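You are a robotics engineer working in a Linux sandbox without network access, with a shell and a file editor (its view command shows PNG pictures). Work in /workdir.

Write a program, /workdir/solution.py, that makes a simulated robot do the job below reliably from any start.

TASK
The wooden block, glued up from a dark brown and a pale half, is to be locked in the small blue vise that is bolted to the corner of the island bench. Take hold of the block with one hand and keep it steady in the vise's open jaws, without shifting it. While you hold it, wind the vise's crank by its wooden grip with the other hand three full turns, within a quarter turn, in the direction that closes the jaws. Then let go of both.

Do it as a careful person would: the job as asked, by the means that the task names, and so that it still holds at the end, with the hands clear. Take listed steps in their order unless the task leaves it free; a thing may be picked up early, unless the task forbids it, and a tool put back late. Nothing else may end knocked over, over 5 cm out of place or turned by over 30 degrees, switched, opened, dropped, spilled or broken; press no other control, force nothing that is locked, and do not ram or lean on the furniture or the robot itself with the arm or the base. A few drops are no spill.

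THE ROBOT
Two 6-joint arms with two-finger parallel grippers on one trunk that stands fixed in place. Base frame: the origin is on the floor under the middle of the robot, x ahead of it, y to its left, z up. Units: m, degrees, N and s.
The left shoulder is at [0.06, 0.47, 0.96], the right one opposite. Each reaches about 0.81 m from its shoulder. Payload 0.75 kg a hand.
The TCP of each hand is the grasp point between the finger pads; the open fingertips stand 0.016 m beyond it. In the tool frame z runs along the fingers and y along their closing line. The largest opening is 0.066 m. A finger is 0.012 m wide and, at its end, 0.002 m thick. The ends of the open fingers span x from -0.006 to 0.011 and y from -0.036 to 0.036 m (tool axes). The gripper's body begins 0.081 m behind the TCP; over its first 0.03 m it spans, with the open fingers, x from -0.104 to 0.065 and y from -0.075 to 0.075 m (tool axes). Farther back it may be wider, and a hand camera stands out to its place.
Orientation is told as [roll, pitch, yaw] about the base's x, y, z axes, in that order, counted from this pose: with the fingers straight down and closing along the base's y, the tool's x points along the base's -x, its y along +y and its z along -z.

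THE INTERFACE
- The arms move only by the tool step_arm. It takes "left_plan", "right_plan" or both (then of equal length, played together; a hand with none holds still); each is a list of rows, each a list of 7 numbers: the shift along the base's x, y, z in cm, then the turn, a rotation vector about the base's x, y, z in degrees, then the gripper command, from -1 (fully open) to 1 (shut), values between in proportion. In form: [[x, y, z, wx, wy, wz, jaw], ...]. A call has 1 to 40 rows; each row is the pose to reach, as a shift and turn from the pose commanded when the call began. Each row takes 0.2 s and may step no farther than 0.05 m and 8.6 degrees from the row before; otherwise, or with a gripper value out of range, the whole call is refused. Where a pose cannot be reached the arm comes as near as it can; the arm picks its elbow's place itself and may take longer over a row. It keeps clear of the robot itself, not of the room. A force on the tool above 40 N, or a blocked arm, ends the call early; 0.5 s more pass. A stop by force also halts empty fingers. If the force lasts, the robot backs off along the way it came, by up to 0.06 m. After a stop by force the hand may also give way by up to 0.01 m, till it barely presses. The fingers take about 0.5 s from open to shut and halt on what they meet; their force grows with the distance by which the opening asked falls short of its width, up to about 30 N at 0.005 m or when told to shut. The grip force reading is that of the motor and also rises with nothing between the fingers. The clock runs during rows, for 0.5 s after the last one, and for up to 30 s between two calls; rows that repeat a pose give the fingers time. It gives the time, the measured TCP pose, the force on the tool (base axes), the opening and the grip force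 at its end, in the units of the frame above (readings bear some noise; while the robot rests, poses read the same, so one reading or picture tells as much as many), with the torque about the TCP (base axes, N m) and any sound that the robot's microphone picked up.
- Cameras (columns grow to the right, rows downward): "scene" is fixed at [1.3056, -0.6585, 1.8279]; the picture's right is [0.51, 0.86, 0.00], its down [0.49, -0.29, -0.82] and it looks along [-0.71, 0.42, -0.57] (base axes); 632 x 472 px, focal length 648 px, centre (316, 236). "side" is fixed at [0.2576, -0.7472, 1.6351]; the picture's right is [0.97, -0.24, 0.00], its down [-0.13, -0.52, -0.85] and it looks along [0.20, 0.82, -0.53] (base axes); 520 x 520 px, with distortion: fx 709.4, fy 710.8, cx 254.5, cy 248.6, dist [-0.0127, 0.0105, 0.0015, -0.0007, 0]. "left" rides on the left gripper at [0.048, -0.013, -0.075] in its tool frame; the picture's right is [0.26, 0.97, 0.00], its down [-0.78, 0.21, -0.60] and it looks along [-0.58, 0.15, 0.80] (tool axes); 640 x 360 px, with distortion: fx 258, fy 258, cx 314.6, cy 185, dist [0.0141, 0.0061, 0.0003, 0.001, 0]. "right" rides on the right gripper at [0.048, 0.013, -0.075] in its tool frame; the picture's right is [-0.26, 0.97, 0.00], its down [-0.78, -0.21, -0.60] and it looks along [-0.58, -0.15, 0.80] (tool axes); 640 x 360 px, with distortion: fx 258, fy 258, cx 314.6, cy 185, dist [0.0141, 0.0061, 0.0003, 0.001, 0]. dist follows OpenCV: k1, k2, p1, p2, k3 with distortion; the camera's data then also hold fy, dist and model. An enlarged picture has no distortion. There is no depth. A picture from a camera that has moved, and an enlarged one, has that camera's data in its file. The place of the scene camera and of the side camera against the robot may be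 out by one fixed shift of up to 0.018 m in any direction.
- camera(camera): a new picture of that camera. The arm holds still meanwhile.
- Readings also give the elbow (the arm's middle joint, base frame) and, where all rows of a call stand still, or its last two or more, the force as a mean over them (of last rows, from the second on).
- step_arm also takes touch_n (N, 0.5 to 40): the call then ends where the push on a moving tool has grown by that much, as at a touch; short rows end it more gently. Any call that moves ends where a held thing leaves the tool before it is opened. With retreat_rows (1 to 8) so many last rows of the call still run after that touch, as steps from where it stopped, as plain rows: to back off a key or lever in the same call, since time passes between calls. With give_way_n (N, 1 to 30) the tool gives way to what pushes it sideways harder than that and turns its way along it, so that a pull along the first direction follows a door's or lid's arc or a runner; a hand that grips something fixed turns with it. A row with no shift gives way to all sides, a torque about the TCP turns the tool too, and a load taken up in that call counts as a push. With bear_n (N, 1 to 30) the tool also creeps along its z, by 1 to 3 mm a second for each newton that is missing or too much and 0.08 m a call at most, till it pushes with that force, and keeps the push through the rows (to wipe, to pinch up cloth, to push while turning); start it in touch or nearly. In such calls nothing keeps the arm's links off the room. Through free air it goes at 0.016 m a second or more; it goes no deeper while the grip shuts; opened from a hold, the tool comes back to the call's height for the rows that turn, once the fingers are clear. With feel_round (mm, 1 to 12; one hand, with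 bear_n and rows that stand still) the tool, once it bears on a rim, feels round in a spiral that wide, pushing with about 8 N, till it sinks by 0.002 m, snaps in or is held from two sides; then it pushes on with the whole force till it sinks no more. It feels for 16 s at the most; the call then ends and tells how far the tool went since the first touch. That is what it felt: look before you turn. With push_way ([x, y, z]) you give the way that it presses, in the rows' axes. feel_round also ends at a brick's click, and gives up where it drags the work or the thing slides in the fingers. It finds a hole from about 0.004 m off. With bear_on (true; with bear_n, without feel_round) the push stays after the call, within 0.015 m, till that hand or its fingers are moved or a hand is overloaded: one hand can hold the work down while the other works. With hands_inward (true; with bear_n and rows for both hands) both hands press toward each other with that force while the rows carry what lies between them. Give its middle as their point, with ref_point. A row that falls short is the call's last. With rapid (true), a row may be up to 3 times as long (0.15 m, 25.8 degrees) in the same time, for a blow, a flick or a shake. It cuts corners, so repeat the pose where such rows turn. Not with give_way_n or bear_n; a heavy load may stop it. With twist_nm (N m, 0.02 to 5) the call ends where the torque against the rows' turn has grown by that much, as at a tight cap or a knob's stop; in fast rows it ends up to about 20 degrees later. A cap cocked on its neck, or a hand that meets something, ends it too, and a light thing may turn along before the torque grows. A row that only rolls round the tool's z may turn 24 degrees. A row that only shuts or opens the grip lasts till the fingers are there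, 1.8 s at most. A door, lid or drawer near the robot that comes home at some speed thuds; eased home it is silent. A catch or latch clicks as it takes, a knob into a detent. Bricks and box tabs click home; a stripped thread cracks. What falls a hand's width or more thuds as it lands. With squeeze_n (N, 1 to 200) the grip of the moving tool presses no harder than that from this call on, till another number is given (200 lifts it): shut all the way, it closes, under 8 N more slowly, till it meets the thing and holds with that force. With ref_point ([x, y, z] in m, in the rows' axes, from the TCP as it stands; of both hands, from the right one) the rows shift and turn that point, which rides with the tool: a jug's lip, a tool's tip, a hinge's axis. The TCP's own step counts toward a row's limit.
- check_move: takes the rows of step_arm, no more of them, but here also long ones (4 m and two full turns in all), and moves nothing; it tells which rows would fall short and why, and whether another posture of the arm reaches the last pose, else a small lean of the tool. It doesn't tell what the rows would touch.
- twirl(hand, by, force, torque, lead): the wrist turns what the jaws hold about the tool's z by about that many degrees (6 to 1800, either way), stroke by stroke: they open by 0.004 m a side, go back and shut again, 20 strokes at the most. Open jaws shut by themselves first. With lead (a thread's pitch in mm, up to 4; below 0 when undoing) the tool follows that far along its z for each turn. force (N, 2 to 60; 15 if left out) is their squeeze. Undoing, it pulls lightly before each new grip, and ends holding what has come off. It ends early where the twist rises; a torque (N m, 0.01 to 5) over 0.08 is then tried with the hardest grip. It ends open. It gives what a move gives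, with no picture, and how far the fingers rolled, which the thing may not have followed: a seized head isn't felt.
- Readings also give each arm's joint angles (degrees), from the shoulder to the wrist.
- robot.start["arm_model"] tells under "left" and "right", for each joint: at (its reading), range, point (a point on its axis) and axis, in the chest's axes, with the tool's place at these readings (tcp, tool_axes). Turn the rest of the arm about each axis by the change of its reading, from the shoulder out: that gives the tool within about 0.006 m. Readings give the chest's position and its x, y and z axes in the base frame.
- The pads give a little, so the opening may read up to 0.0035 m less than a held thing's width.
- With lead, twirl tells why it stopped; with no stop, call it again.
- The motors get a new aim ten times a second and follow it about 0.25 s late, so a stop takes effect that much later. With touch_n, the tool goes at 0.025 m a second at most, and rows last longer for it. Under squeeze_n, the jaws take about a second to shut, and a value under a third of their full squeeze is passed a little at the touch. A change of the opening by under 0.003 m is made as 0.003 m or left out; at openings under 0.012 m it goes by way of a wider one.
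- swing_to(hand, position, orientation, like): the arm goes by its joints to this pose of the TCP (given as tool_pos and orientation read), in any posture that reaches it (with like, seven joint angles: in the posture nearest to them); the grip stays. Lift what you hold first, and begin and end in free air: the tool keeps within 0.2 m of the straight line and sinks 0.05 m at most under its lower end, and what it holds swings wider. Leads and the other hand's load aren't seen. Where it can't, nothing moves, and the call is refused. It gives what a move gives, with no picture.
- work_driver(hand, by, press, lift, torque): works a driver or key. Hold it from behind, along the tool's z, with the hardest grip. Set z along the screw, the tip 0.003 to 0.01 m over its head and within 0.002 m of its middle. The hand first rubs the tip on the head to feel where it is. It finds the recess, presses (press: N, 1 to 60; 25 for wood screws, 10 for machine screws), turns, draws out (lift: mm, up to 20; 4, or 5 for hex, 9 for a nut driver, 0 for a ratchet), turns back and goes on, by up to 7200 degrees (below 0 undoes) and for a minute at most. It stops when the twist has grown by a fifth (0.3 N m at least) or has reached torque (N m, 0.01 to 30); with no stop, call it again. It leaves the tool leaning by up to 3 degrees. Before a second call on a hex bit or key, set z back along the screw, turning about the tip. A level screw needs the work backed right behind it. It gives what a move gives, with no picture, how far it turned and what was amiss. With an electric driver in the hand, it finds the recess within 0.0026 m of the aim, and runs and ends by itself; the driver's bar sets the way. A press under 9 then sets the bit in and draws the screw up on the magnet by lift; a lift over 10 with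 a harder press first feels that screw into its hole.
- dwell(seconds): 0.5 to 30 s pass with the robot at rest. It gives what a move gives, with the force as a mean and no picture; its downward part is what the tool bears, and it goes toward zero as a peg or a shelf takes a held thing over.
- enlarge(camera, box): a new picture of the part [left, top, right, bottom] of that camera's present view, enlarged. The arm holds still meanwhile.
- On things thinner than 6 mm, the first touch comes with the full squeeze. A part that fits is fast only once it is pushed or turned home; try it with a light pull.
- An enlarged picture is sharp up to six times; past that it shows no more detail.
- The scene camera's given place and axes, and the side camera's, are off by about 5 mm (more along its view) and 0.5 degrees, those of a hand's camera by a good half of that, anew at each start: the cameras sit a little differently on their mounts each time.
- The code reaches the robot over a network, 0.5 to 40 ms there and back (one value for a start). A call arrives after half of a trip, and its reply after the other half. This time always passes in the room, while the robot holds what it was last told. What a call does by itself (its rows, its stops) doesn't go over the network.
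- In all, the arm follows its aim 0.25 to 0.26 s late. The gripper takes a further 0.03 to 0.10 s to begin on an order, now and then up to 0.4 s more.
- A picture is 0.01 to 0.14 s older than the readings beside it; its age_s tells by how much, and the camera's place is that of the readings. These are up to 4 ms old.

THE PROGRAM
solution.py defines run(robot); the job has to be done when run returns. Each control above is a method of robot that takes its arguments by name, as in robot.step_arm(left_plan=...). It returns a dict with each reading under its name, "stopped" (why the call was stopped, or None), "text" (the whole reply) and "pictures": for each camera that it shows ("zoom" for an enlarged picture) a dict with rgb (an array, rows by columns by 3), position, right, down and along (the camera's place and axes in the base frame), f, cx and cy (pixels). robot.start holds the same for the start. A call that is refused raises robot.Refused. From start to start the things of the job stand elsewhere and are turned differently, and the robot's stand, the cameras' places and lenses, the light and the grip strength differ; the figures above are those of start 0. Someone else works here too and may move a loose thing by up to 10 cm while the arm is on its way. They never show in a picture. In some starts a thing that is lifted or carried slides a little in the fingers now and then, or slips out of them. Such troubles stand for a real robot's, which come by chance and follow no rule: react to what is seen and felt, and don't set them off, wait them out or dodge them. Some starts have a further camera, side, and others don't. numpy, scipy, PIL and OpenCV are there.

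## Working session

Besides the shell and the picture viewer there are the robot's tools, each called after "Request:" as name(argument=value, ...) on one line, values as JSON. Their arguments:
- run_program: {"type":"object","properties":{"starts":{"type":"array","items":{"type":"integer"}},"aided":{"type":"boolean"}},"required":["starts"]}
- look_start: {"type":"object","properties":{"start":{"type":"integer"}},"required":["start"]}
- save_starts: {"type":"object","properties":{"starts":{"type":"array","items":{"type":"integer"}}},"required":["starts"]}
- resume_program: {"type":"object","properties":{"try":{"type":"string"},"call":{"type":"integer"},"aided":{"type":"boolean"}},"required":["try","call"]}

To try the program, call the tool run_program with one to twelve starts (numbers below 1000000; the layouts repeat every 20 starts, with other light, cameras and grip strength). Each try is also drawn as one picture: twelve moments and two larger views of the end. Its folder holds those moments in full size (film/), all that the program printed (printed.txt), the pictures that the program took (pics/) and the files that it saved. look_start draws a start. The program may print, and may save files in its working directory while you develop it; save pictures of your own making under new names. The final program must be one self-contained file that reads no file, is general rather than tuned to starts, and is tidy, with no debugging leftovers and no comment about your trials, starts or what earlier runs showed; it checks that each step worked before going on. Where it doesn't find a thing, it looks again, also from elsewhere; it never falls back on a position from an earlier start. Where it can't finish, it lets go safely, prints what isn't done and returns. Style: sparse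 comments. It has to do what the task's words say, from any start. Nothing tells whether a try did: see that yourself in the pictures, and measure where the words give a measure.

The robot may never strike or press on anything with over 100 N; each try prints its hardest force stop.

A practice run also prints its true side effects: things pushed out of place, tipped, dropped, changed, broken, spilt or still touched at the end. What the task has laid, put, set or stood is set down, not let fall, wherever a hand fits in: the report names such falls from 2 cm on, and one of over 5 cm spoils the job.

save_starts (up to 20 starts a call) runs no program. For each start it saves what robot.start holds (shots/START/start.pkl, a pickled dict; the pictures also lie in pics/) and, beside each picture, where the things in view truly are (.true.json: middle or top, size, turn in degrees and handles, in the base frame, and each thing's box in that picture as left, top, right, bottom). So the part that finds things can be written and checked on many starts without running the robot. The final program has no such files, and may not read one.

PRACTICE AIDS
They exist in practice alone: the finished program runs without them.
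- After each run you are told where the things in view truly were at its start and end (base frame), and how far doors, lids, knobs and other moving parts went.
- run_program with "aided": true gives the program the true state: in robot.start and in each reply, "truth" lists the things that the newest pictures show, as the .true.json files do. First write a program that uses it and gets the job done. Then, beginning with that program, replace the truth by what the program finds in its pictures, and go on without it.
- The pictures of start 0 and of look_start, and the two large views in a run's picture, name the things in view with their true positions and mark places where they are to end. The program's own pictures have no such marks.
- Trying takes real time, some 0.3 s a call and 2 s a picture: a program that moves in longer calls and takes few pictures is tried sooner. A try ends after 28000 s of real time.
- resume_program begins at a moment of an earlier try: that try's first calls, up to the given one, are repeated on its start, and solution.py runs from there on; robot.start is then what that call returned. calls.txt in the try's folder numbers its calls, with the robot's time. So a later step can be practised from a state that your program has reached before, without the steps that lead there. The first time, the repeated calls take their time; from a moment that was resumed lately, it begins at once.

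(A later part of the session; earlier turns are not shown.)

Request:
run_program(starts=[29,30,31,32,35,36])

```text
start 29: the program ran to its end; ended at 164 s after 161 calls; force stops 0; side effects: none; picture: runs/019_start29/film.png
truly, at the start (base frame, m): glued block middle [0.54, 0.141, 0.935], turned 0.0 degrees; vise crank middle [0.54, -0.025, 0.922], turned to 0.0 degrees (shut 0.0, open 1800.0); pouring medium pump middle [0.515, 0.38, 1.025], slid to -0.0 (shut 0.0, open 0.013); vise jaw middle [0.54, 0.066, 0.917], slid to 0.0 (shut -0.001, open 0.041); pouring medium jar middle [0.5, 0.38, 0.921], turned 90.0 degrees
truly, at the end (base frame, m): glued block middle [0.542, 0.143, 0.935], turned 0.0 degrees; vise crank middle [0.549, 0.0, 0.921], turned to 1096.3 degrees (shut 0.0, open 1800.0); vise jaw middle [0.54, 0.091, 0.917], slid to 0.0244 (shut -0.001, open 0.041); pouring medium pump middle [0.515, 0.38, 1.025], slid to -0.0 (shut 0.0, open 0.013); pouring medium jar middle [0.5, 0.38, 0.921], turned 90.0 degrees; badge blank middle [0.63, 0.334, 0.852], turned 89.0 degrees; badge press lever middle [0.802, 0.246, 1.143], turned to -0.0 degrees (shut 0.0, open 80.0); badge blank middle [0.71, 0.336, 0.852], turned 88.0 degrees; badge press ram middle [0.84, 0.21, 0.946], slid to -0.0 (shut -0.001, open 0.036)
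truly, parts that move: vise crank turns from 0 (shut) to 1800 (open) degrees: 0 at the start, 0 to 1098.4 on the way, 1096.3 at the end; pouring medium pump slides from 0 (shut) to 13 (open) mm: -0 at the start, -0 to -0 on the way, -0 at the end; vise jaw slides from -1 (shut) to 41 (open) mm: 0 at the start, 0 to 24.4 on the way, 24.4 at the end; badge press lever turns from 0 (shut) to 80 (open) degrees: -0 at the start, -0 to -0 on the way, -0 at the end; badge press ram slides from -1 (shut) to 36 (open) mm: -0 at the start, -0 to -0 on the way, -0 at the end; badge press die tray slides from 0 (shut) to 85 (open) mm: 0 at the start, 0 to 0 on the way, 0 at the end

start 30: the program ran to its end; ended at 172 s after 168 calls; force stops 0; side effects: none; picture: runs/019_start30/film.png
truly, at the start (base frame, m): glued block middle [0.54, 0.141, 0.935], turned 0.0 degrees; vise crank middle [0.54, -0.025, 0.922], turned to 0.0 degrees (shut 0.0, open 1800.0); pouring medium pump middle [0.515, 0.38, 1.025], slid to -0.0 (shut 0.0, open 0.013); pouring medium jar middle [0.5, 0.38, 0.921], turned 90.0 degrees; vise jaw middle [0.54, 0.066, 0.917], slid to 0.0 (shut -0.001, open 0.041); resin lamp cord middle [0.549, 0.614, 0.863]
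truly, at the end (base frame, m): glued block middle [0.542, 0.143, 0.935], turned 0.0 degrees; vise crank middle [0.549, 0.0, 0.921], turned to 1096.4 degrees (shut 0.0, open 1800.0); vise jaw middle [0.54, 0.091, 0.917], slid to 0.0244 (shut -0.001, open 0.041); pouring medium pump middle [0.515, 0.38, 1.025], slid to -0.0 (shut 0.0, open 0.013); pouring medium jar middle [0.5, 0.38, 0.921], turned 90.0 degrees; badge blank middle [0.61, 0.334, 0.852], turned 89.0 degrees; badge press lever middle [0.802, 0.246, 1.143], turned to -0.0 degrees (shut 0.0, open 80.0); badge blank middle [0.69, 0.336, 0.852], turned 88.0 degrees; badge press ram middle [0.84, 0.21, 0.946], slid to -0.0 (shut -0.001, open 0.036); badge blank middle [0.77, 0.334, 0.852], turned 88.0 degrees
truly, parts that move: vise crank turns from 0 (shut) to 1800 (open) degrees: 0 at the start, 0 to 1096.9 on the way, 1096.4 at the end; pouring medium pump slides from 0 (shut) to 13 (open) mm: -0 at the start, -0 to -0 on the way, -0 at the end; vise jaw slides from -1 (shut) to 41 (open) mm: 0 at the start, 0 to 24.4 on the way, 24.4 at the end; badge press lever turns from 0 (shut) to 80 (open) degrees: -0 at the start, -0 to -0 on the way, -0 at the end; badge press ram slides from -1 (shut) to 36 (open) mm: -0 at the start, -0 to -0 on the way, -0 at the end; badge press die tray slides from 0 (shut) to 85 (open) mm: 0 at the start, 0 to 0 on the way, 0 at the end

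start 31: the program ran to its end; ended at 159 s after 162 calls; force stops 0; side effects: none; picture: runs/019_start31/film.png
truly, at the start (base frame, m): glued block middle [0.54, 0.141, 0.935], turned 0.0 degrees; vise crank middle [0.54, -0.025, 0.922], turned to 0.0 degrees (shut 0.0, open 1800.0); pouring medium pump middle [0.515, 0.38, 1.025], slid to -0.0 (shut 0.0, open 0.013); vise jaw middle [0.54, 0.066, 0.917], slid to 0.0 (shut -0.001, open 0.041); pouring medium jar middle [0.5, 0.38, 0.921], turned 90.0 degrees
truly, at the end (base frame, m): glued block middle [0.542, 0.143, 0.935], turned 0.0 degrees; vise crank middle [0.548, -0.001, 0.921], turned to 1094.6 degrees (shut 0.0, open 1800.0); vise jaw middle [0.54, 0.09, 0.917], slid to 0.0243 (shut -0.001, open 0.041); pouring medium pump middle [0.515, 0.38, 1.025], slid to -0.0 (shut 0.0, open 0.013); pouring medium jar middle [0.5, 0.38, 0.921], turned 90.0 degrees; badge press lever middle [0.802, 0.246, 1.143], turned to -0.0 degrees (shut 0.0, open 80.0); badge press ram middle [0.84, 0.21, 0.946], slid to -0.0 (shut -0.001, open 0.036)
truly, parts that move: vise crank turns from 0 (shut) to 1800 (open) degrees: 0 at the start, 0 to 1094.8 on the way, 1094.6 at the end; pouring medium pump slides from 0 (shut) to 13 (open) mm: -0 at the start, -0 to -0 on the way, -0 at the end; vise jaw slides from -1 (shut) to 41 (open) mm: 0 at the start, 0 to 24.3 on the way, 24.3 at the end; badge press lever turns from 0 (shut) to 80 (open) degrees: -0 at the start, -0 to -0 on the way, -0 at the end; badge press ram slides from -1 (shut) to 36 (open) mm: -0 at the start, -0 to -0 on the way, -0 at the end; badge press die tray slides from 0 (shut) to 85 (open) mm: 0 at the start,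 0 to 0 on the way, 0 at the end

start 32: the program ran to its end; ended at 163 s after 161 calls; force stops 0; side effects: none; picture: runs/019_start32/film.png
truly, at the start (base frame, m): glued block middle [0.54, 0.141, 0.935], turned 0.0 degrees; vise crank middle [0.54, -0.025, 0.922], turned to 0.0 degrees (shut 0.0, open 1800.0); vise jaw middle [0.54, 0.066, 0.917], slid to 0.0 (shut -0.001, open 0.041); pouring medium pump middle [0.515, 0.38, 1.025], slid to -0.0 (shut 0.0, open 0.013); pouring medium jar middle [0.5, 0.38, 0.921], turned 90.0 degrees
truly, at the end (base frame, m): glued block middle [0.541, 0.143, 0.935], turned 0.0 degrees; vise crank middle [0.547, -0.001, 0.921], turned to 1093.3 degrees (shut 0.0, open 1800.0); vise jaw middle [0.54, 0.09, 0.917], slid to 0.0243 (shut -0.001, open 0.041); pouring medium pump middle [0.515, 0.38, 1.025], slid to -0.0 (shut 0.0, open 0.013); pouring medium jar middle [0.5, 0.38, 0.921], turned 90.0 degrees; badge press lever middle [0.802, 0.246, 1.143], turned to -0.0 degrees (shut 0.0, open 80.0); badge press ram middle [0.84, 0.21, 0.946], slid to -0.0 (shut -0.001, open 0.036)
truly, parts that move: vise crank turns from 0 (shut) to 1800 (open) degrees: 0 at the start, 0 to 1101.4 on the way, 1093.3 at the end; vise jaw slides from -1 (shut) to 41 (open) mm: 0 at the start, 0 to 24.5 on the way, 24.3 at the end; pouring medium pump slides from 0 (shut) to 13 (open) mm: -0 at the start, -0 to -0 on the way, -0 at the end; badge press lever turns from 0 (shut) to 80 (open) degrees: -0 at the start, -0 to -0 on the way, -0 at the end; badge press ram slides from -1 (shut) to 36 (open) mm: -0 at the start, -0 to -0 on the way, -0 at the end; badge press die tray slides from 0 (shut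) to 85 (open) mm: 0 at the start, 0 to 0 on the way, 0 at the end

start 35: the program ran to its end; ended at 169 s after 172 calls; force stops 0; side effects: none; picture: runs/019_start35/film.png
truly, at the start (base frame, m): glued block middle [0.54, 0.141, 0.935], turned 0.0 degrees; vise crank middle [0.54, -0.025, 0.922], turned to 0.0 degrees (shut 0.0, open 1800.0); resin lamp plug middle [0.492, 0.64, 0.935], turned 90.0 degrees; paint mixer plug middle [0.492, 0.81, 0.935], turned 90.0 degrees; pouring medium pump middle [0.515, 0.38, 1.025], slid to -0.0 (shut 0.0, open 0.013); vise jaw middle [0.54, 0.066, 0.917], slid to 0.0 (shut -0.001, open 0.041); resin lamp cord middle [0.549, 0.614, 0.863]
truly, at the end (base frame, m): glued block middle [0.542, 0.143, 0.935], turned 0.0 degrees; vise crank middle [0.548, -0.001, 0.921], turned to 1095.0 degrees (shut 0.0, open 1800.0); vise jaw middle [0.54, 0.09, 0.917], slid to 0.0243 (shut -0.001, open 0.041); pouring medium pump middle [0.515, 0.38, 1.025], slid to -0.0 (shut 0.0, open 0.013); pouring medium jar middle [0.5, 0.38, 0.921], turned 90.0 degrees; badge press lever middle [0.802, 0.246, 1.143], turned to -0.0 degrees (shut 0.0, open 80.0); badge blank middle [0.728, 0.334, 0.852], turned 89.0 degrees; badge press ram middle [0.84, 0.21, 0.946], slid to -0.0 (shut -0.001, open 0.036)
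truly, parts that move: vise crank turns from 0 (shut) to 1800 (open) degrees: 0 at the start, 0 to 1095.2 on the way, 1095 at the end; pouring medium pump slides from 0 (shut) to 13 (open) mm: -0 at the start, -0 to -0 on the way, -0 at the end; vise jaw slides from -1 (shut) to 41 (open) mm: 0 at the start, 0 to 24.3 on the way, 24.3 at the end; badge press lever turns from 0 (shut) to 80 (open) degrees: -0 at the start, -0 to -0 on the way, -0 at the end; badge press ram slides from -1 (shut) to 36 (open) mm: -0 at the start, -0 to -0 on the way, -0 at the end; badge press die tray slides from 0 (shut) to 85 (open) mm: 0 at the start, 0 to 0 on the way, 0 at the end; resin lamp start button slides from 0 (shut) to 4 (open) mm: -0 at the start, -0 to -0 on the way, -0 at the end

start 36: the program ran to its end; ended at 173 s after 171 calls; force stops 1, the hardest at 40 N; side effects: none; picture: runs/019_start36/film.png
truly, at the start (base frame, m): glued block middle [0.54, 0.141, 0.935], turned 0.0 degrees; vise crank middle [0.54, -0.025, 0.922], turned to 0.0 degrees (shut 0.0, open 1800.0); resin lamp plug middle [0.492, 0.64, 0.935], turned 90.0 degrees; pouring medium pump middle [0.515, 0.38, 1.025], slid to -0.0 (shut 0.0, open 0.013); vise jaw middle [0.54, 0.066, 0.917], slid to 0.0 (shut -0.001, open 0.041); resin lamp cord middle [0.549, 0.614, 0.863]; pouring medium jar middle [0.5, 0.38, 0.921], turned 90.0 degrees
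truly, at the end (base frame, m): glued block middle [0.541, 0.143, 0.935], turned 0.0 degrees; vise crank middle [0.549, 0.0, 0.921], turned to 1096.5 degrees (shut 0.0, open 1800.0); vise jaw middle [0.54, 0.091, 0.917], slid to 0.0244 (shut -0.001, open 0.041); pouring medium pump middle [0.515, 0.38, 1.025], slid to -0.0 (shut 0.0, open 0.013); pouring medium jar middle [0.5, 0.38, 0.921], turned 90.0 degrees; badge press lever middle [0.802, 0.246, 1.143], turned to -0.0 degrees (shut 0.0, open 80.0); badge blank middle [0.748, 0.334, 0.852], turned 89.0 degrees; badge press ram middle [0.84, 0.21, 0.946], slid to -0.0 (shut -0.001, open 0.036)
truly, parts that move: vise crank turns from 0 (shut) to 1800 (open) degrees: 0 at the start, 0 to 1097.5 on the way, 1096.5 at the end; pouring medium pump slides from 0 (shut) to 13 (open) mm: -0 at the start, -0 to -0 on the way, -0 at the end; vise jaw slides from -1 (shut) to 41 (open) mm: 0 at the start, 0 to 24.4 on the way, 24.4 at the end; badge press lever turns from 0 (shut) to 80 (open) degrees: -0 at the start, -0 to -0 on the way, -0 at the end; badge press ram slides from -1 (shut) to 36 (open) mm: -0 at the start, -0 to -0 on the way, -0 at the end; badge press die tray slides from 0 (shut) to 85 (open) mm: 0 at the start, 0 to 0 on the way, 0 at the end; resin lamp start button slides from 0 (shut) to 4 (open) mm: -0 at the start, -0 to -0 on the way, -0 at the end
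```

```bash
cd /workdir; python3 dev/sum.py 019 s; python3 dev/sum.py 019_start36 w; cat runs/019_start*/printed.txt | head -20
```

```text
== 019_start29

 steps 62 q>0.56 r 65.5..68.9 u -7.4..15.4 v -4.9..5.8 |F|<34 end 1097.1 L [ -2.6 139.9  84.9]..[ -0.6 143.3  85.6]
  L [ -2.7 141.9  85.5] grasp@0(u0,v0)
  lq 0.72 0.68 0.78 0.72 0.64 0.55 0.65 0.59 0.58 0.67 | bq 0.79 0.80 0.78 0.68 0.56 | [' j0.2']
== 019_start30

 steps 64 q>0.73 r 67.4..69.8 u -3.5..18.1 v -1.7..8.6 |F|<33 end 1097.3 L [ -2.9 139.8  86.7]..[ -0.7 143.8  87.4]
  L [ -3.2 141.3  87.2] grasp@0(u0,v0)
  lq 0.79 0.69 0.75 0.71 0.62 0.62 0.63 0.63 0.64 0.62 | bq 0.80 0.76 0.78 0.62 0.45 | [' j-0.2']
== 019_start31

 steps 62 q>0.67 r 67.3..69.8 u -4.2..16.7 v -3.1..7.9 |F|<33 end 1093.6 L [ -1.1 140.5  87.2]..[  0.2 143.2  87.9]
  L [ -1.5 142.3  87.6] grasp@0(u0,v0)
  lq 0.77 0.71 0.73 0.74 0.60 0.59 0.62 0.62 0.62 0.66 | bq 0.75 0.78 0.72 0.61 0.59 | [' j0.1']
== 019_start32

 steps 59 q>0.69 r 65.1..69.2 u -8.7..15.3 v -4.1..5.4 |F|<33 end 1099.8 L [ -2.3 139.8  84.1]..[ -0.4 143.6  84.8]
  L [ -2.2 142.5  84.5] grasp@0(u0,v0)
  lq 0.72 0.71 0.74 0.71 0.63 0.62 0.58 0.63 0.55 0.50 | bq 0.72 0.70 0.73 0.58 0.46 | [' j-0.3']
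== 019_start35

 steps 66 q>0.66 r 65.8..75.0 u -5.1..13.9 v -2.8..7.7 |F|<35 end 1093.5 L [ -0.4 140.3  87.9]..[  1.1 143.9  88.6]
  L [ -0.7 141.7  88.4] grasp@0(u0,v0)
  lq 0.76 0.67 0.72 0.74 0.59 0.59 0.60 0.57 0.62 0.63 | bq 0.77 0.78 0.72 0.64 0.64 | [' j-0.0']
== 019_start36

 steps 62 q>0.58 r 65.1..69.3 u -9.2..15.2 v -5.3..6.4 |F|<36 end 1096.4 L [ -1.6 139.4  86.8]..[  0.2 143.2  87.4]
  L [ -1.6 141.3  86.8] grasp@0(u0,v0) STOP@994 grasp@999(u3,v-2)
  lq 0.76 0.71 0.69 0.73 0.64 0.55 0.66 0.52 0.53 0.64 | bq 0.77 0.79 0.77 0.70 0.50 | [' j0.1']
== 019_start36
-1 u-6 v-60 F-12,-8,4 l2,3,8 open | -0 u-4 v4 F-14,-8,4 l2,1,9 open | 16 u-2 v5 F-16,-10,4 l4,-0,6 | 36 u2 v5 F-14,-8,6 l3,-1,5 | 55 u5 v5 F-14,-7,7 l3,-1,3 | 74 u8 v5 F-8,-2,9 l2,-1,1 | 94 u11 v4 F-6,-2,9 l1,0,0 | 108 u12 v4 F6,0,6 l-5,4,0 | 125 u10 v4 F12,5,2 l-7,9,8 | 145 u9 v3 F15,6,-0 l-3,8,18 | 163 u12 v4 F17,7,0 l-4,8,20 | 186 u15 v3 F18,10,-3 l-2,7,22 | 210 u14 v3 F18,11,-4 l-2,7,22 | 231 u12 v2 F20,11,-6 l-3,6,23 | 251 u9 v2 F21,13,-8 l-5,7,24 | 268 u6 v0 F24,14,-11 l-6,7,30 | 281 u4 v-2 F15,12,-14 l-1,5,41 | 289 u3 v-3 F7,8,-19 l5,2,57 | 306 u3 v-4 F3,6,-18 l7,0,59 | 324 u3 v-5 F-8,-6,-8 l6,2,45 | 345 u-1 v-5 F-18,-12,-1 l5,4,30 | 364 u-3 v-4 F-20,-15,0 l4,4,27 | 384 u-2 v-2 F-22,-16,-0 l5,3,24 | 401 u4 v2 F-20,-11,2 l5,0,21 | 414 u10 v4 F-20,-10,6 l5,-1,15 | 427 u12 v4 F-17,-8,7 l4,-1,7 | 440 u13 v4 F-9,-2,9 l1,-0,-0 | 460 u14 v2 F2,-0,8 l-3,4,1 | 475 u11 v1 F14,6,2 l-8,10,5 | 493 u8 v0 F15,5,-1 l-7,13,14 | 511 u9 v1 F15,4,-0 l-7,13,18 | 532 u13 v1 F16,5,-1 l-6,13,21 | 552 u14 v1 F17,7,-3 l-6,13,23 | 574 u13 v1 F17,8,-3 l-7,13,24 | 594 u10 v1 F19,7,-4 l-10,13,26 | 614 u7 v1 F21,10,-8 l-11,13,27 | 630 u4 v1 F30,18,-10 l-11,12,34 | 644 u1 v-2 F15,9,-14 l-4,9,44 | 660 u-2 v-2 F6,3,-14 l1,6,50 |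 679 u-4 v-2 F-2,-4,-6 l3,4,42 | 704 u-9 v-2 F-17,-16,-0 l2,6,24 | 728 u-9 v0 F-19,-16,-0 l2,5,19 | 749 u-7 v3 F-20,-14,1 l2,3,16 | 770 u-4 v4 F-20,-13,4 l3,2,15 | 789 u-1 v5 F-20,-12,6 l4,1,12 | 806 u4 v6 F-20,-12,7 l3,0,9 | 822 u7 v6 F-9,-6,9 l-1,4,6 | 828 u8 v6 F9,3,5 l-6,8,0 | 842 u6 v6 F11,3,4 l-8,11,4 | 860 u5 v6 F13,5,-0 l-6,11,13 | 877 u7 v6 F11,4,-0 l-8,10,13 | 899 u11 v6 F15,7,-4 l-5,9,16 | 921 u14 v6 F18,10,-7 l-7,8,18 | 943 u12 v5 F22,12,-7 l-7,8,17 | 964 u8 v3 F25,15,-12 l-8,8,18 | 980 u5 v1 F24,16,-15 l-9,9,24 | 994 u4 v-1 F25,18,-18 l-8,8,34 | 999 u3 v-2 F-0,1,2 l0,0,0 | 998 u4 v-3 F0,1,-4 l1,1,11 open | 999 u-7 v6 F-2,1,5 l-0,-2,-3 open | 999 u-3 v2 F2,2,5 l-1,-2,-8 open | 999 u-2 v2 F-6,-1,-9 l10,-6,22 | 1012 u-1 v1 F-6,4,-16 l14,-10,33 | 1032 u-0 v-0 F-5,4,-15 l13,-12,32 | 1053 u-3 v-2 F-15,-5,-7 l12,-9,17 | 1076 u-4 v-3 F-20,-10,0 l9,-7,5 | 1096 u-1 v-2 F-22,-13,1 l6,-6,4 | 
 steps 62 q>0.58 r 65.1..69.3 u -9.2..15.2 v -5.3..6.4 |F|<36 end 1096.4 L [ -1.6 139.4  86.8]..[  0.2 143.2  87.4]
  L [ -1.6 141.3  86.8] grasp@0(u0,v0) STOP@994 grasp@999(u3,v-2)
  lq 0.76 0.71 0.69 0.73 0.64 0.55 0.66 0.52 0.53 0.64 | bq 0.77 0.79 0.77 0.70 0.50 | [' j0.1']
```

View /workdir/runs/019_start36/film.png

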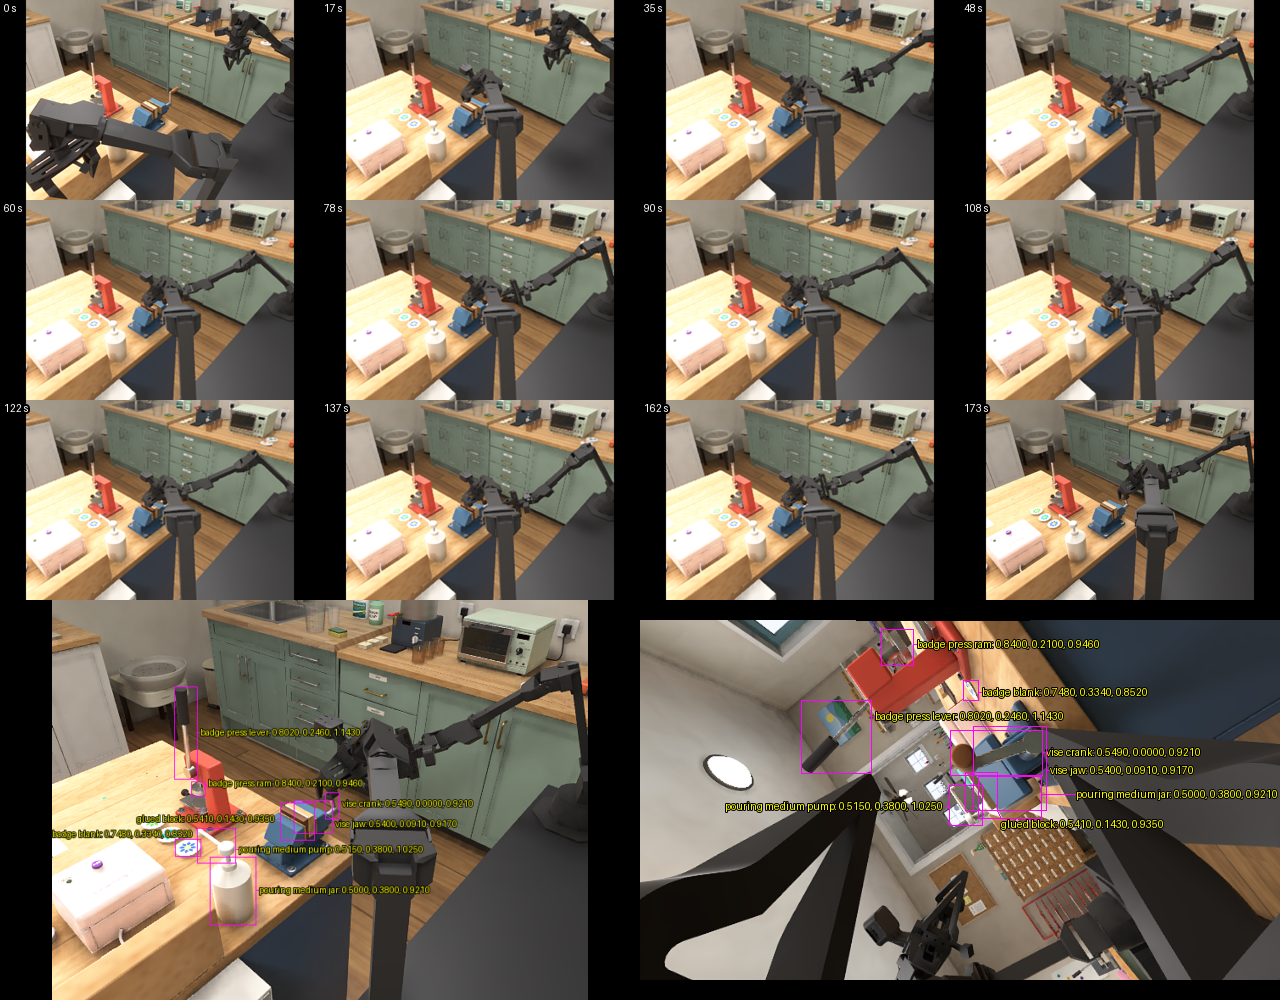

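Request:
run_program(starts=[20,21,22,23,24,25,26,27,28,33,34,37])

```text
start 20: the program ran to its end; ended at 164 s after 156 calls; force stops 0; side effects: none; picture: runs/020_start20/film.png
truly, at the start (base frame, m): glued block middle [0.59, 0.141, 0.935], turned 0.0 degrees; vise crank middle [0.59, -0.025, 0.922], turned to 0.0 degrees (shut 0.0, open 1800.0); pouring medium pump middle [0.565, 0.38, 1.025], slid to -0.0 (shut 0.0, open 0.013); pouring medium jar middle [0.55, 0.38, 0.921], turned 90.0 degrees; resin lamp plug middle [0.542, 0.64, 0.935], turned 90.0 degrees; resin lamp cord middle [0.599, 0.614, 0.863]
truly, at the end (base frame, m): glued block middle [0.592, 0.143, 0.935], turned 0.0 degrees; vise crank middle [0.599, 0.0, 0.921], turned to 1095.8 degrees (shut 0.0, open 1800.0); vise jaw middle [0.59, 0.091, 0.917], slid to 0.0244 (shut -0.001, open 0.041); pouring medium pump middle [0.565, 0.38, 1.025], slid to -0.0 (shut 0.0, open 0.013); pouring medium jar middle [0.55, 0.38, 0.921], turned 90.0 degrees; badge press lever middle [0.852, 0.246, 1.143], turned to -0.0 degrees (shut 0.0, open 80.0); badge press ram middle [0.89, 0.21, 0.946], slid to -0.0 (shut -0.001, open 0.036)
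truly, parts that move: vise crank turns from 0 (shut) to 1800 (open) degrees: 0 at the start, 0 to 1099.3 on the way, 1095.8 at the end; pouring medium pump slides from 0 (shut) to 13 (open) mm: -0 at the start, -0 to -0 on the way, -0 at the end; vise jaw slides from -1 (shut) to 41 (open) mm: 0 at the start, 0 to 24.4 on the way, 24.4 at the end; badge press lever turns from 0 (shut) to 80 (open) degrees: -0 at the start, -0 to -0 on the way, -0 at the end; badge press ram slides from -1 (shut) to 36 (open) mm: -0 at the start, -0 to -0 on the way, -0 at the end; badge press die tray slides from 0 (shut) to 85 (open) mm: 0 at the start, 0 to 0 on the way, 0 at the end; resin lamp start button slides from 0 (shut) to 4 (open) mm: -0 at the start, -0 to -0 on the way, -0 at the end

start 21: the program ran to its end; ended at 164 s after 159 calls; force stops 0; side effects: none; picture: runs/020_start21/film.png
truly, at the start (base frame, m): glued block middle [0.54, 0.141, 0.935], turned 0.0 degrees; vise crank middle [0.54, -0.025, 0.922], turned to 0.0 degrees (shut 0.0, open 1800.0); pouring medium pump middle [0.515, 0.38, 1.025], slid to -0.0 (shut 0.0, open 0.013); pouring medium jar middle [0.5, 0.38, 0.921], turned 90.0 degrees; resin lamp cord middle [0.549, 0.614, 0.863]
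truly, at the end (base frame, m): glued block middle [0.542, 0.143, 0.935], turned 0.0 degrees; vise crank middle [0.549, 0.0, 0.921], turned to 1096.4 degrees (shut 0.0, open 1800.0); vise jaw middle [0.54, 0.091, 0.917], slid to 0.0244 (shut -0.001, open 0.041); pouring medium pump middle [0.515, 0.38, 1.025], slid to -0.0 (shut 0.0, open 0.013); pouring medium jar middle [0.5, 0.38, 0.921], turned 90.0 degrees; badge press lever middle [0.802, 0.246, 1.143], turned to -0.0 degrees (shut 0.0, open 80.0); badge press ram middle [0.84, 0.21, 0.946], slid to -0.0 (shut -0.001, open 0.036)
truly, parts that move: vise crank turns from 0 (shut) to 1800 (open) degrees: 0 at the start, 0 to 1098 on the way, 1096.4 at the end; pouring medium pump slides from 0 (shut) to 13 (open) mm: -0 at the start, -0 to -0 on the way, -0 at the end; vise jaw slides from -1 (shut) to 41 (open) mm: 0 at the start, 0 to 24.4 on the way, 24.4 at the end; badge press lever turns from 0 (shut) to 80 (open) degrees: -0 at the start, -0 to -0 on the way, -0 at the end; badge press ram slides from -1 (shut) to 36 (open) mm: -0 at the start, -0 to -0 on the way, -0 at the end; badge press die tray slides from 0 (shut) to 85 (open) mm: 0 at the start, 0 to 0 on the way, 0 at the end

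start 22: the program ran to its end; ended at 170 s after 167 calls; force stops 0; side effects: none; picture: runs/020_start22/film.png
truly, at the start (base frame, m): glued block middle [0.54, 0.141, 0.935], turned 0.0 degrees; vise crank middle [0.54, -0.025, 0.922], turned to 0.0 degrees (shut 0.0, open 1800.0); resin lamp plug middle [0.492, 0.64, 0.935], turned 90.0 degrees; paint mixer plug middle [0.492, 0.81, 0.935], turned 90.0 degrees; pouring medium pump middle [0.515, 0.38, 1.025], slid to -0.0 (shut 0.0, open 0.013); vise jaw middle [0.54, 0.066, 0.917], slid to 0.0 (shut -0.001, open 0.041); resin lamp cord middle [0.549, 0.614, 0.863]
truly, at the end (base frame, m): glued block middle [0.542, 0.143, 0.935], turned 0.0 degrees; vise crank middle [0.548, -0.001, 0.921], turned to 1095.2 degrees (shut 0.0, open 1800.0); vise jaw middle [0.54, 0.09, 0.917], slid to 0.0243 (shut -0.001, open 0.041); pouring medium pump middle [0.515, 0.38, 1.025], slid to -0.0 (shut 0.0, open 0.013); pouring medium jar middle [0.5, 0.38, 0.921], turned 90.0 degrees; badge press lever middle [0.802, 0.246, 1.143], turned to -0.0 degrees (shut 0.0, open 80.0); badge press ram middle [0.84, 0.21, 0.946], slid to -0.0 (shut -0.001, open 0.036)
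truly, parts that move: vise crank turns from 0 (shut) to 1800 (open) degrees: 0 at the start, 0 to 1095.3 on the way, 1095.2 at the end; pouring medium pump slides from 0 (shut) to 13 (open) mm: -0 at the start, -0 to -0 on the way, -0 at the end; vise jaw slides from -1 (shut) to 41 (open) mm: 0 at the start, 0 to 24.3 on the way, 24.3 at the end; badge press lever turns from 0 (shut) to 80 (open) degrees: -0 at the start, -0 to -0 on the way, -0 at the end; badge press ram slides from -1 (shut) to 36 (open) mm: -0 at the start, -0 to -0 on the way, -0 at the end; badge press die tray slides from 0 (shut) to 85 (open) mm: 0 at the start, 0 to 0 on the way, 0 at the end; resin lamp start button slides from 0 (shut) to 4 (open) mm: -0 at the start, -0 to -0 on the way, -0 at the end

start 23: the program ran to its end; ended at 171 s after 163 calls; force stops 0; side effects: none; picture: runs/020_start23/film.png
truly, at the start (base frame, m): glued block middle [0.54, 0.141, 0.935], turned 0.0 degrees; vise crank middle [0.54, -0.025, 0.922], turned to 0.0 degrees (shut 0.0, open 1800.0); resin lamp plug middle [0.492, 0.64, 0.935], turned 90.0 degrees; pouring medium pump middle [0.515, 0.38, 1.025], slid to -0.0 (shut 0.0, open 0.013); resin lamp cord middle [0.549, 0.614, 0.863]
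truly, at the end (base frame, m): glued block middle [0.542, 0.143, 0.935], turned 0.0 degrees; vise crank middle [0.549, 0.0, 0.921], turned to 1096.5 degrees (shut 0.0, open 1800.0); vise jaw middle [0.54, 0.091, 0.917], slid to 0.0244 (shut -0.001, open 0.041); pouring medium pump middle [0.515, 0.38, 1.025], slid to -0.0 (shut 0.0, open 0.013); pouring medium jar middle [0.5, 0.38, 0.921], turned 90.0 degrees; badge blank middle [0.679, 0.334, 0.852], turned 89.0 degrees; badge press lever middle [0.802, 0.246, 1.143], turned to -0.0 degrees (shut 0.0, open 80.0); badge press ram middle [0.84, 0.21, 0.946], slid to -0.0 (shut -0.001, open 0.036); badge blank middle [0.759, 0.336, 0.852], turned 88.0 degrees
truly, parts that move: vise crank turns from 0 (shut) to 1800 (open) degrees: 0 at the start, 0 to 1097.6 on the way, 1096.5 at the end; pouring medium pump slides from 0 (shut) to 13 (open) mm: -0 at the start, -0 to -0 on the way, -0 at the end; vise jaw slides from -1 (shut) to 41 (open) mm: 0 at the start, 0 to 24.4 on the way, 24.4 at the end; badge press lever turns from 0 (shut) to 80 (open) degrees: -0 at the start, -0 to -0 on the way, -0 at the end; badge press ram slides from -1 (shut) to 36 (open) mm: -0 at the start, -0 to -0 on the way, -0 at the end; badge press die tray slides from 0 (shut) to 85 (open) mm: 0 at the start, 0 to 0 on the way, 0 at the end; resin lamp start button slides from 0 (shut) to 4 (open) mm: -0 at the start, -0 to -0 on the way, -0 at the end

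start 24: the program ran to its end; ended at 185 s after 178 calls; force stops 0; side effects: none; picture: runs/020_start24/film.png
truly, at the start (base frame, m): glued block middle [0.54, 0.141, 0.935], turned 0.0 degrees; vise crank middle [0.54, -0.025, 0.922], turned to 0.0 degrees (shut 0.0, open 1800.0); vise jaw middle [0.54, 0.066, 0.917], slid to 0.0 (shut -0.001, open 0.041); pouring medium pump middle [0.515, 0.38, 1.025], slid to -0.0 (shut 0.0, open 0.013); pouring medium jar middle [0.5, 0.38, 0.921], turned 90.0 degrees
truly, at the end (base frame, m): glued block middle [0.542, 0.143, 0.935], turned 0.0 degrees; vise crank middle [0.549, -0.001, 0.921], turned to 1095.5 degrees (shut 0.0, open 1800.0); vise jaw middle [0.54, 0.091, 0.917], slid to 0.0243 (shut -0.001, open 0.041); pouring medium pump middle [0.515, 0.38, 1.025], slid to -0.0 (shut 0.0, open 0.013); pouring medium jar middle [0.5, 0.38, 0.921], turned 90.0 degrees; badge press lever middle [0.802, 0.246, 1.143], turned to -0.0 degrees (shut 0.0, open 80.0); badge blank middle [0.749, 0.334, 0.852], turned 89.0 degrees; badge press ram middle [0.84, 0.21, 0.946], slid to -0.0 (shut -0.001, open 0.036)
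truly, parts that move: vise crank turns from 0 (shut) to 1800 (open) degrees: 0 at the start, 0 to 1095.7 on the way, 1095.5 at the end; vise jaw slides from -1 (shut) to 41 (open) mm: 0 at the start, 0 to 24.3 on the way, 24.3 at the end; pouring medium pump slides from 0 (shut) to 13 (open) mm: -0 at the start, -0 to -0 on the way, -0 at the end; badge press lever turns from 0 (shut) to 80 (open) degrees: -0 at the start, -0 to -0 on the way, -0 at the end; badge press ram slides from -1 (shut) to 36 (open) mm: -0 at the start, -0 to -0 on the way, -0 at the end; badge press die tray slides from 0 (shut) to 85 (open) mm: 0 at the start, 0 to 0 on the way, 0 at the end

start 25: the program ran to its end; ended at 184 s after 179 calls; force stops 0; side effects: none; picture: runs/020_start25/film.png
truly, at the start (base frame, m): glued block middle [0.59, 0.141, 0.935], turned 0.0 degrees; vise crank middle [0.59, -0.025, 0.922], turned to 0.0 degrees (shut 0.0, open 1800.0); vise jaw middle [0.59, 0.066, 0.917], slid to 0.0 (shut -0.001, open 0.041); pouring medium pump middle [0.565, 0.38, 1.025], slid to -0.0 (shut 0.0, open 0.013)
truly, at the end (base frame, m): glued block middle [0.591, 0.143, 0.935], turned 0.0 degrees; vise crank middle [0.598, -0.001, 0.921], turned to 1094.8 degrees (shut 0.0, open 1800.0); vise jaw middle [0.59, 0.09, 0.917], slid to 0.0243 (shut -0.001, open 0.041); pouring medium pump middle [0.565, 0.38, 1.025], slid to -0.0 (shut 0.0, open 0.013); pouring medium jar middle [0.55, 0.38, 0.921], turned 90.0 degrees; badge blank middle [0.706, 0.334, 0.852], turned 89.0 degrees; badge press lever middle [0.852, 0.246, 1.143], turned to -0.0 degrees (shut 0.0, open 80.0); badge blank middle [0.786, 0.336, 0.852], turned 88.0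 degrees; badge press ram middle [0.89, 0.21, 0.946], slid to -0.0 (shut -0.001, open 0.036)
truly, parts that move: vise crank turns from 0 (shut) to 1800 (open) degrees: 0 at the start, 0 to 1094.9 on the way, 1094.8 at the end; vise jaw slides from -1 (shut) to 41 (open) mm: 0 at the start, 0 to 24.3 on the way, 24.3 at the end; pouring medium pump slides from 0 (shut) to 13 (open) mm: -0 at the start, -0 to -0 on the way, -0 at the end; badge press lever turns from 0 (shut) to 80 (open) degrees: -0 at the start, -0 to -0 on the way, -0 at the end; badge press ram slides from -1 (shut) to 36 (open) mm: -0 at the start, -0 to -0 on the way, -0 at the end; badge press die tray slides from 0 (shut) to 85 (open) mm: 0 at the start, 0 to 0 on the way, 0 at the end

start 26: the program ran to its end; ended at 172 s after 167 calls; force stops 0; side effects: none; picture: runs/020_start26/film.png
truly, at the start (base frame, m): glued block middle [0.54, 0.141, 0.935], turned 0.0 degrees; vise crank middle [0.54, -0.025, 0.922], turned to 0.0 degrees (shut 0.0, open 1800.0); vise jaw middle [0.54, 0.066, 0.917], slid to 0.0 (shut -0.001, open 0.041); pouring medium pump middle [0.515, 0.38, 1.025], slid to -0.0 (shut 0.0, open 0.013)
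truly, at the end (base frame, m): glued block middle [0.542, 0.143, 0.935], turned 0.0 degrees; vise crank middle [0.547, -0.001, 0.921], turned to 1093.5 degrees (shut 0.0, open 1800.0); vise jaw middle [0.54, 0.09, 0.917], slid to 0.0243 (shut -0.001, open 0.041); pouring medium pump middle [0.515, 0.38, 1.025], slid to -0.0 (shut 0.0, open 0.013); pouring medium jar middle [0.5, 0.38, 0.921], turned 90.0 degrees; badge press lever middle [0.802, 0.246, 1.143], turned to -0.0 degrees (shut 0.0, open 80.0); badge press ram middle [0.84, 0.21, 0.946], slid to -0.0 (shut -0.001, open 0.036)
truly, parts that move: vise crank turns from 0 (shut) to 1800 (open) degrees: 0 at the start, 0 to 1093.5 on the way, 1093.5 at the end; vise jaw slides from -1 (shut) to 41 (open) mm: 0 at the start, 0 to 24.3 on the way, 24.3 at the end; pouring medium pump slides from 0 (shut) to 13 (open) mm: -0 at the start, -0 to -0 on the way, -0 at the end; badge press lever turns from 0 (shut) to 80 (open) degrees: -0 at the start, -0 to -0 on the way, -0 at the end; badge press ram slides from -1 (shut) to 36 (open) mm: -0 at the start, -0 to -0 on the way, -0 at the end; badge press die tray slides from 0 (shut) to 85 (open) mm: 0 at the start, 0 to 0 on the way, 0 at the end; resin lamp start button slides from 0 (shut) to 4 (open) mm: -0 at the start, -0 to -0 on the way, -0 at the end

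start 27: the program ran to its end; ended at 175 s after 171 calls; force stops 0; side effects: none; picture: runs/020_start27/film.png
truly, at the start (base frame, m): glued block middle [0.59, 0.141, 0.935], turned 0.0 degrees; vise crank middle [0.59, -0.025, 0.922], turned to 0.0 degrees (shut 0.0, open 1800.0); vise jaw middle [0.59, 0.066, 0.917], slid to 0.0 (shut -0.001, open 0.041); pouring medium pump middle [0.565, 0.38, 1.025], slid to -0.0 (shut 0.0, open 0.013)
truly, at the end (base frame, m): glued block middle [0.592, 0.143, 0.935], turned 0.0 degrees; vise crank middle [0.598, -0.001, 0.921], turned to 1094.4 degrees (shut 0.0, open 1800.0); vise jaw middle [0.59, 0.09, 0.917], slid to 0.0243 (shut -0.001, open 0.041); pouring medium pump middle [0.565, 0.38, 1.025], slid to -0.0 (shut 0.0, open 0.013); pouring medium jar middle [0.55, 0.38, 0.921], turned 90.0 degrees; badge press lever middle [0.852, 0.246, 1.143], turned to -0.0 degrees (shut 0.0, open 80.0); badge press ram middle [0.89, 0.21, 0.946], slid to -0.0 (shut -0.001, open 0.036)
truly, parts that move: vise crank turns from 0 (shut) to 1800 (open) degrees: 0 at the start, 0 to 1094.5 on the way, 1094.4 at the end; vise jaw slides from -1 (shut) to 41 (open) mm: 0 at the start, 0 to 24.3 on the way, 24.3 at the end; pouring medium pump slides from 0 (shut) to 13 (open) mm: -0 at the start, -0 to -0 on the way, -0 at the end; badge press lever turns from 0 (shut) to 80 (open) degrees: -0 at the start, -0 to -0 on the way, -0 at the end; badge press ram slides from -1 (shut) to 36 (open) mm: -0 at the start, -0 to -0 on the way, -0 at the end; badge press die tray slides from 0 (shut) to 85 (open) mm: 0 at the start, 0 to 0 on the way, 0 at the end

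start 28: the program ran to its end; ended at 165 s after 164 calls; force stops 0; side effects: none; picture: runs/020_start28/film.png
truly, at the start (base frame, m): glued block middle [0.54, 0.141, 0.935], turned 0.0 degrees; vise crank middle [0.54, -0.025, 0.922], turned to 0.0 degrees (shut 0.0, open 1800.0); pouring medium pump middle [0.515, 0.38, 1.025], slid to -0.0 (shut 0.0, open 0.013); pouring medium jar middle [0.5, 0.38, 0.921], turned 90.0 degrees; resin lamp cord middle [0.549, 0.614, 0.863]
truly, at the end (base frame, m): glued block middle [0.541, 0.143, 0.935], turned 0.0 degrees; vise crank middle [0.549, 0.0, 0.921], turned to 1096.8 degrees (shut 0.0, open 1800.0); vise jaw middle [0.54, 0.091, 0.917], slid to 0.0244 (shut -0.001, open 0.041); pouring medium pump middle [0.515, 0.38, 1.025], slid to -0.0 (shut 0.0, open 0.013); pouring medium jar middle [0.5, 0.38, 0.921], turned 90.0 degrees; badge press lever middle [0.802, 0.246, 1.143], turned to -0.0 degrees (shut 0.0, open 80.0); badge press ram middle [0.84, 0.21, 0.946], slid to -0.0 (shut -0.001, open 0.036)
truly, parts that move: vise crank turns from 0 (shut) to 1800 (open) degrees: 0 at the start, 0 to 1099.2 on the way, 1096.8 at the end; pouring medium pump slides from 0 (shut) to 13 (open) mm: -0 at the start, -0 to -0 on the way, -0 at the end; vise jaw slides from -1 (shut) to 41 (open) mm: 0 at the start, 0 to 24.4 on the way, 24.4 at the end; badge press lever turns from 0 (shut) to 80 (open) degrees: -0 at the start, -0 to -0 on the way, -0 at the end; badge press ram slides from -1 (shut) to 36 (open) mm: -0 at the start, -0 to -0 on the way, -0 at the end; badge press die tray slides from 0 (shut) to 85 (open) mm: 0 at the start, 0 to 0 on the way, 0 at the end

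start 33: the program ran to its end; ended at 177 s after 172 calls; force stops 0; side effects: none; picture: runs/020_start33/film.png
truly, at the start (base frame, m): glued block middle [0.54, 0.141, 0.935], turned 0.0 degrees; vise crank middle [0.54, -0.025, 0.922], turned to 0.0 degrees (shut 0.0, open 1800.0); pouring medium pump middle [0.515, 0.38, 1.025], slid to -0.0 (shut 0.0, open 0.013); vise jaw middle [0.54, 0.066, 0.917], slid to 0.0 (shut -0.001, open 0.041); pouring medium jar middle [0.5, 0.38, 0.921], turned 90.0 degrees
truly, at the end (base frame, m): glued block middle [0.542, 0.143, 0.935], turned 0.0 degrees; vise crank middle [0.549, 0.0, 0.921], turned to 1096.5 degrees (shut 0.0, open 1800.0); vise jaw middle [0.54, 0.091, 0.917], slid to 0.0244 (shut -0.001, open 0.041); pouring medium pump middle [0.515, 0.38, 1.025], slid to -0.0 (shut 0.0, open 0.013); pouring medium jar middle [0.5, 0.38, 0.921], turned 90.0 degrees; badge press lever middle [0.802, 0.246, 1.143], turned to -0.0 degrees (shut 0.0, open 80.0); badge press ram middle [0.84, 0.21, 0.946], slid to -0.0 (shut -0.001, open 0.036)
truly, parts that move: vise crank turns from 0 (shut) to 1800 (open) degrees: 0 at the start, 0 to 1097.5 on the way, 1096.5 at the end; pouring medium pump slides from 0 (shut) to 13 (open) mm: -0 at the start, -0 to -0 on the way, -0 at the end; vise jaw slides from -1 (shut) to 41 (open) mm: 0 at the start, 0 to 24.4 on the way, 24.4 at the end; badge press lever turns from 0 (shut) to 80 (open) degrees: -0 at the start, -0 to -0 on the way, -0 at the end; badge press ram slides from -1 (shut) to 36 (open) mm: -0 at the start, -0 to -0 on the way, -0 at the end; badge press die tray slides from 0 (shut) to 85 (open) mm: 0 at the start, 0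 to 0 on the way, 0 at the end

start 34: the program ran to its end; ended at 161 s after 162 calls; force stops 0; side effects: none; picture: runs/020_start34/film.png
truly, at the start (base frame, m): glued block middle [0.54, 0.141, 0.935], turned 0.0 degrees; vise crank middle [0.54, -0.025, 0.922], turned to 0.0 degrees (shut 0.0, open 1800.0); resin lamp plug middle [0.492, 0.64, 0.935], turned 90.0 degrees; paint mixer plug middle [0.492, 0.81, 0.935], turned 90.0 degrees; pouring medium pump middle [0.515, 0.38, 1.025], slid to -0.0 (shut 0.0, open 0.013); resin lamp cord middle [0.549, 0.614, 0.863]
truly, at the end (base frame, m): glued block middle [0.541, 0.143, 0.935], turned 0.0 degrees; vise crank middle [0.549, 0.0, 0.921], turned to 1096.1 degrees (shut 0.0, open 1800.0); vise jaw middle [0.54, 0.091, 0.917], slid to 0.0244 (shut -0.001, open 0.041); pouring medium pump middle [0.515, 0.38, 1.025], slid to -0.0 (shut 0.0, open 0.013); pouring medium jar middle [0.5, 0.38, 0.921], turned 90.0 degrees; badge press lever middle [0.802, 0.246, 1.143], turned to -0.0 degrees (shut 0.0, open 80.0); badge press ram middle [0.84, 0.21, 0.946], slid to -0.0 (shut -0.001, open 0.036)
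truly, parts that move: vise crank turns from 0 (shut) to 1800 (open) degrees: 0 at the start, 0 to 1098.9 on the way, 1096.1 at the end; pouring medium pump slides from 0 (shut) to 13 (open) mm: -0 at the start, -0 to -0 on the way, -0 at the end; vise jaw slides from -1 (shut) to 41 (open) mm: 0 at the start, 0 to 24.4 on the way, 24.4 at the end; badge press lever turns from 0 (shut) to 80 (open) degrees: -0 at the start, -0 to -0 on the way, -0 at the end; badge press ram slides from -1 (shut) to 36 (open) mm: -0 at the start, -0 to -0 on the way, -0 at the end; badge press die tray slides from 0 (shut) to 85 (open) mm: 0 at the start, 0 to 0 on the way, 0 at the end; resin lamp start button slides from 0 (shut) to 4 (open) mm: -0 at the start, -0 to -0 on the way, -0 at the end

start 37: the program ran to its end; ended at 210 s after 205 calls; force stops 0; side effects: none; picture: runs/020_start37/film.png
truly, at the start (base frame, m): glued block middle [0.54, 0.191, 0.935], turned 0.0 degrees; vise crank middle [0.54, 0.025, 0.922], turned to 0.0 degrees (shut 0.0, open 1800.0); vise jaw middle [0.54, 0.116, 0.917], slid to 0.0 (shut -0.001, open 0.041); pouring medium pump middle [0.515, 0.43, 1.025], slid to -0.0 (shut 0.0, open 0.013)
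truly, at the end (base frame, m): glued block middle [0.543, 0.193, 0.935], turned 0.0 degrees; vise crank middle [0.549, 0.05, 0.921], turned to 1096.3 degrees (shut 0.0, open 1800.0); vise jaw middle [0.54, 0.141, 0.917], slid to 0.0244 (shut -0.001, open 0.041); pouring medium pump middle [0.515, 0.43, 1.025], slid to -0.0 (shut 0.0, open 0.013); pouring medium jar middle [0.5, 0.43, 0.921], turned 90.0 degrees; badge press lever middle [0.802, 0.296, 1.143], turned to -0.0 degrees (shut 0.0, open 80.0); badge press ram middle [0.84, 0.26, 0.946], slid to -0.0 (shut -0.001, open 0.036)
truly, parts that move: vise crank turns from 0 (shut) to 1800 (open) degrees: 0 at the start, 0 to 1096.5 on the way, 1096.3 at the end; vise jaw slides from -1 (shut) to 41 (open) mm: 0 at the start, 0 to 24.4 on the way, 24.4 at the end; pouring medium pump slides from 0 (shut) to 13 (open) mm: -0 at the start, -0 to -0 on the way, -0 at the end; badge press lever turns from 0 (shut) to 80 (open) degrees: -0 at the start, -0 to -0 on the way, -0 at the end; badge press ram slides from -1 (shut) to 36 (open) mm: -0 at the start, -0 to -0 on the way, -0 at the end; badge press die tray slides from 0 (shut) to 85 (open) mm: 0 at the start, 0 to 0 on the way, 0 at the end; resin lamp start button slides from 0 (shut) to 4 (open) mm: -0 at the start, -0 to -0 on the way, -0 at the end
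```

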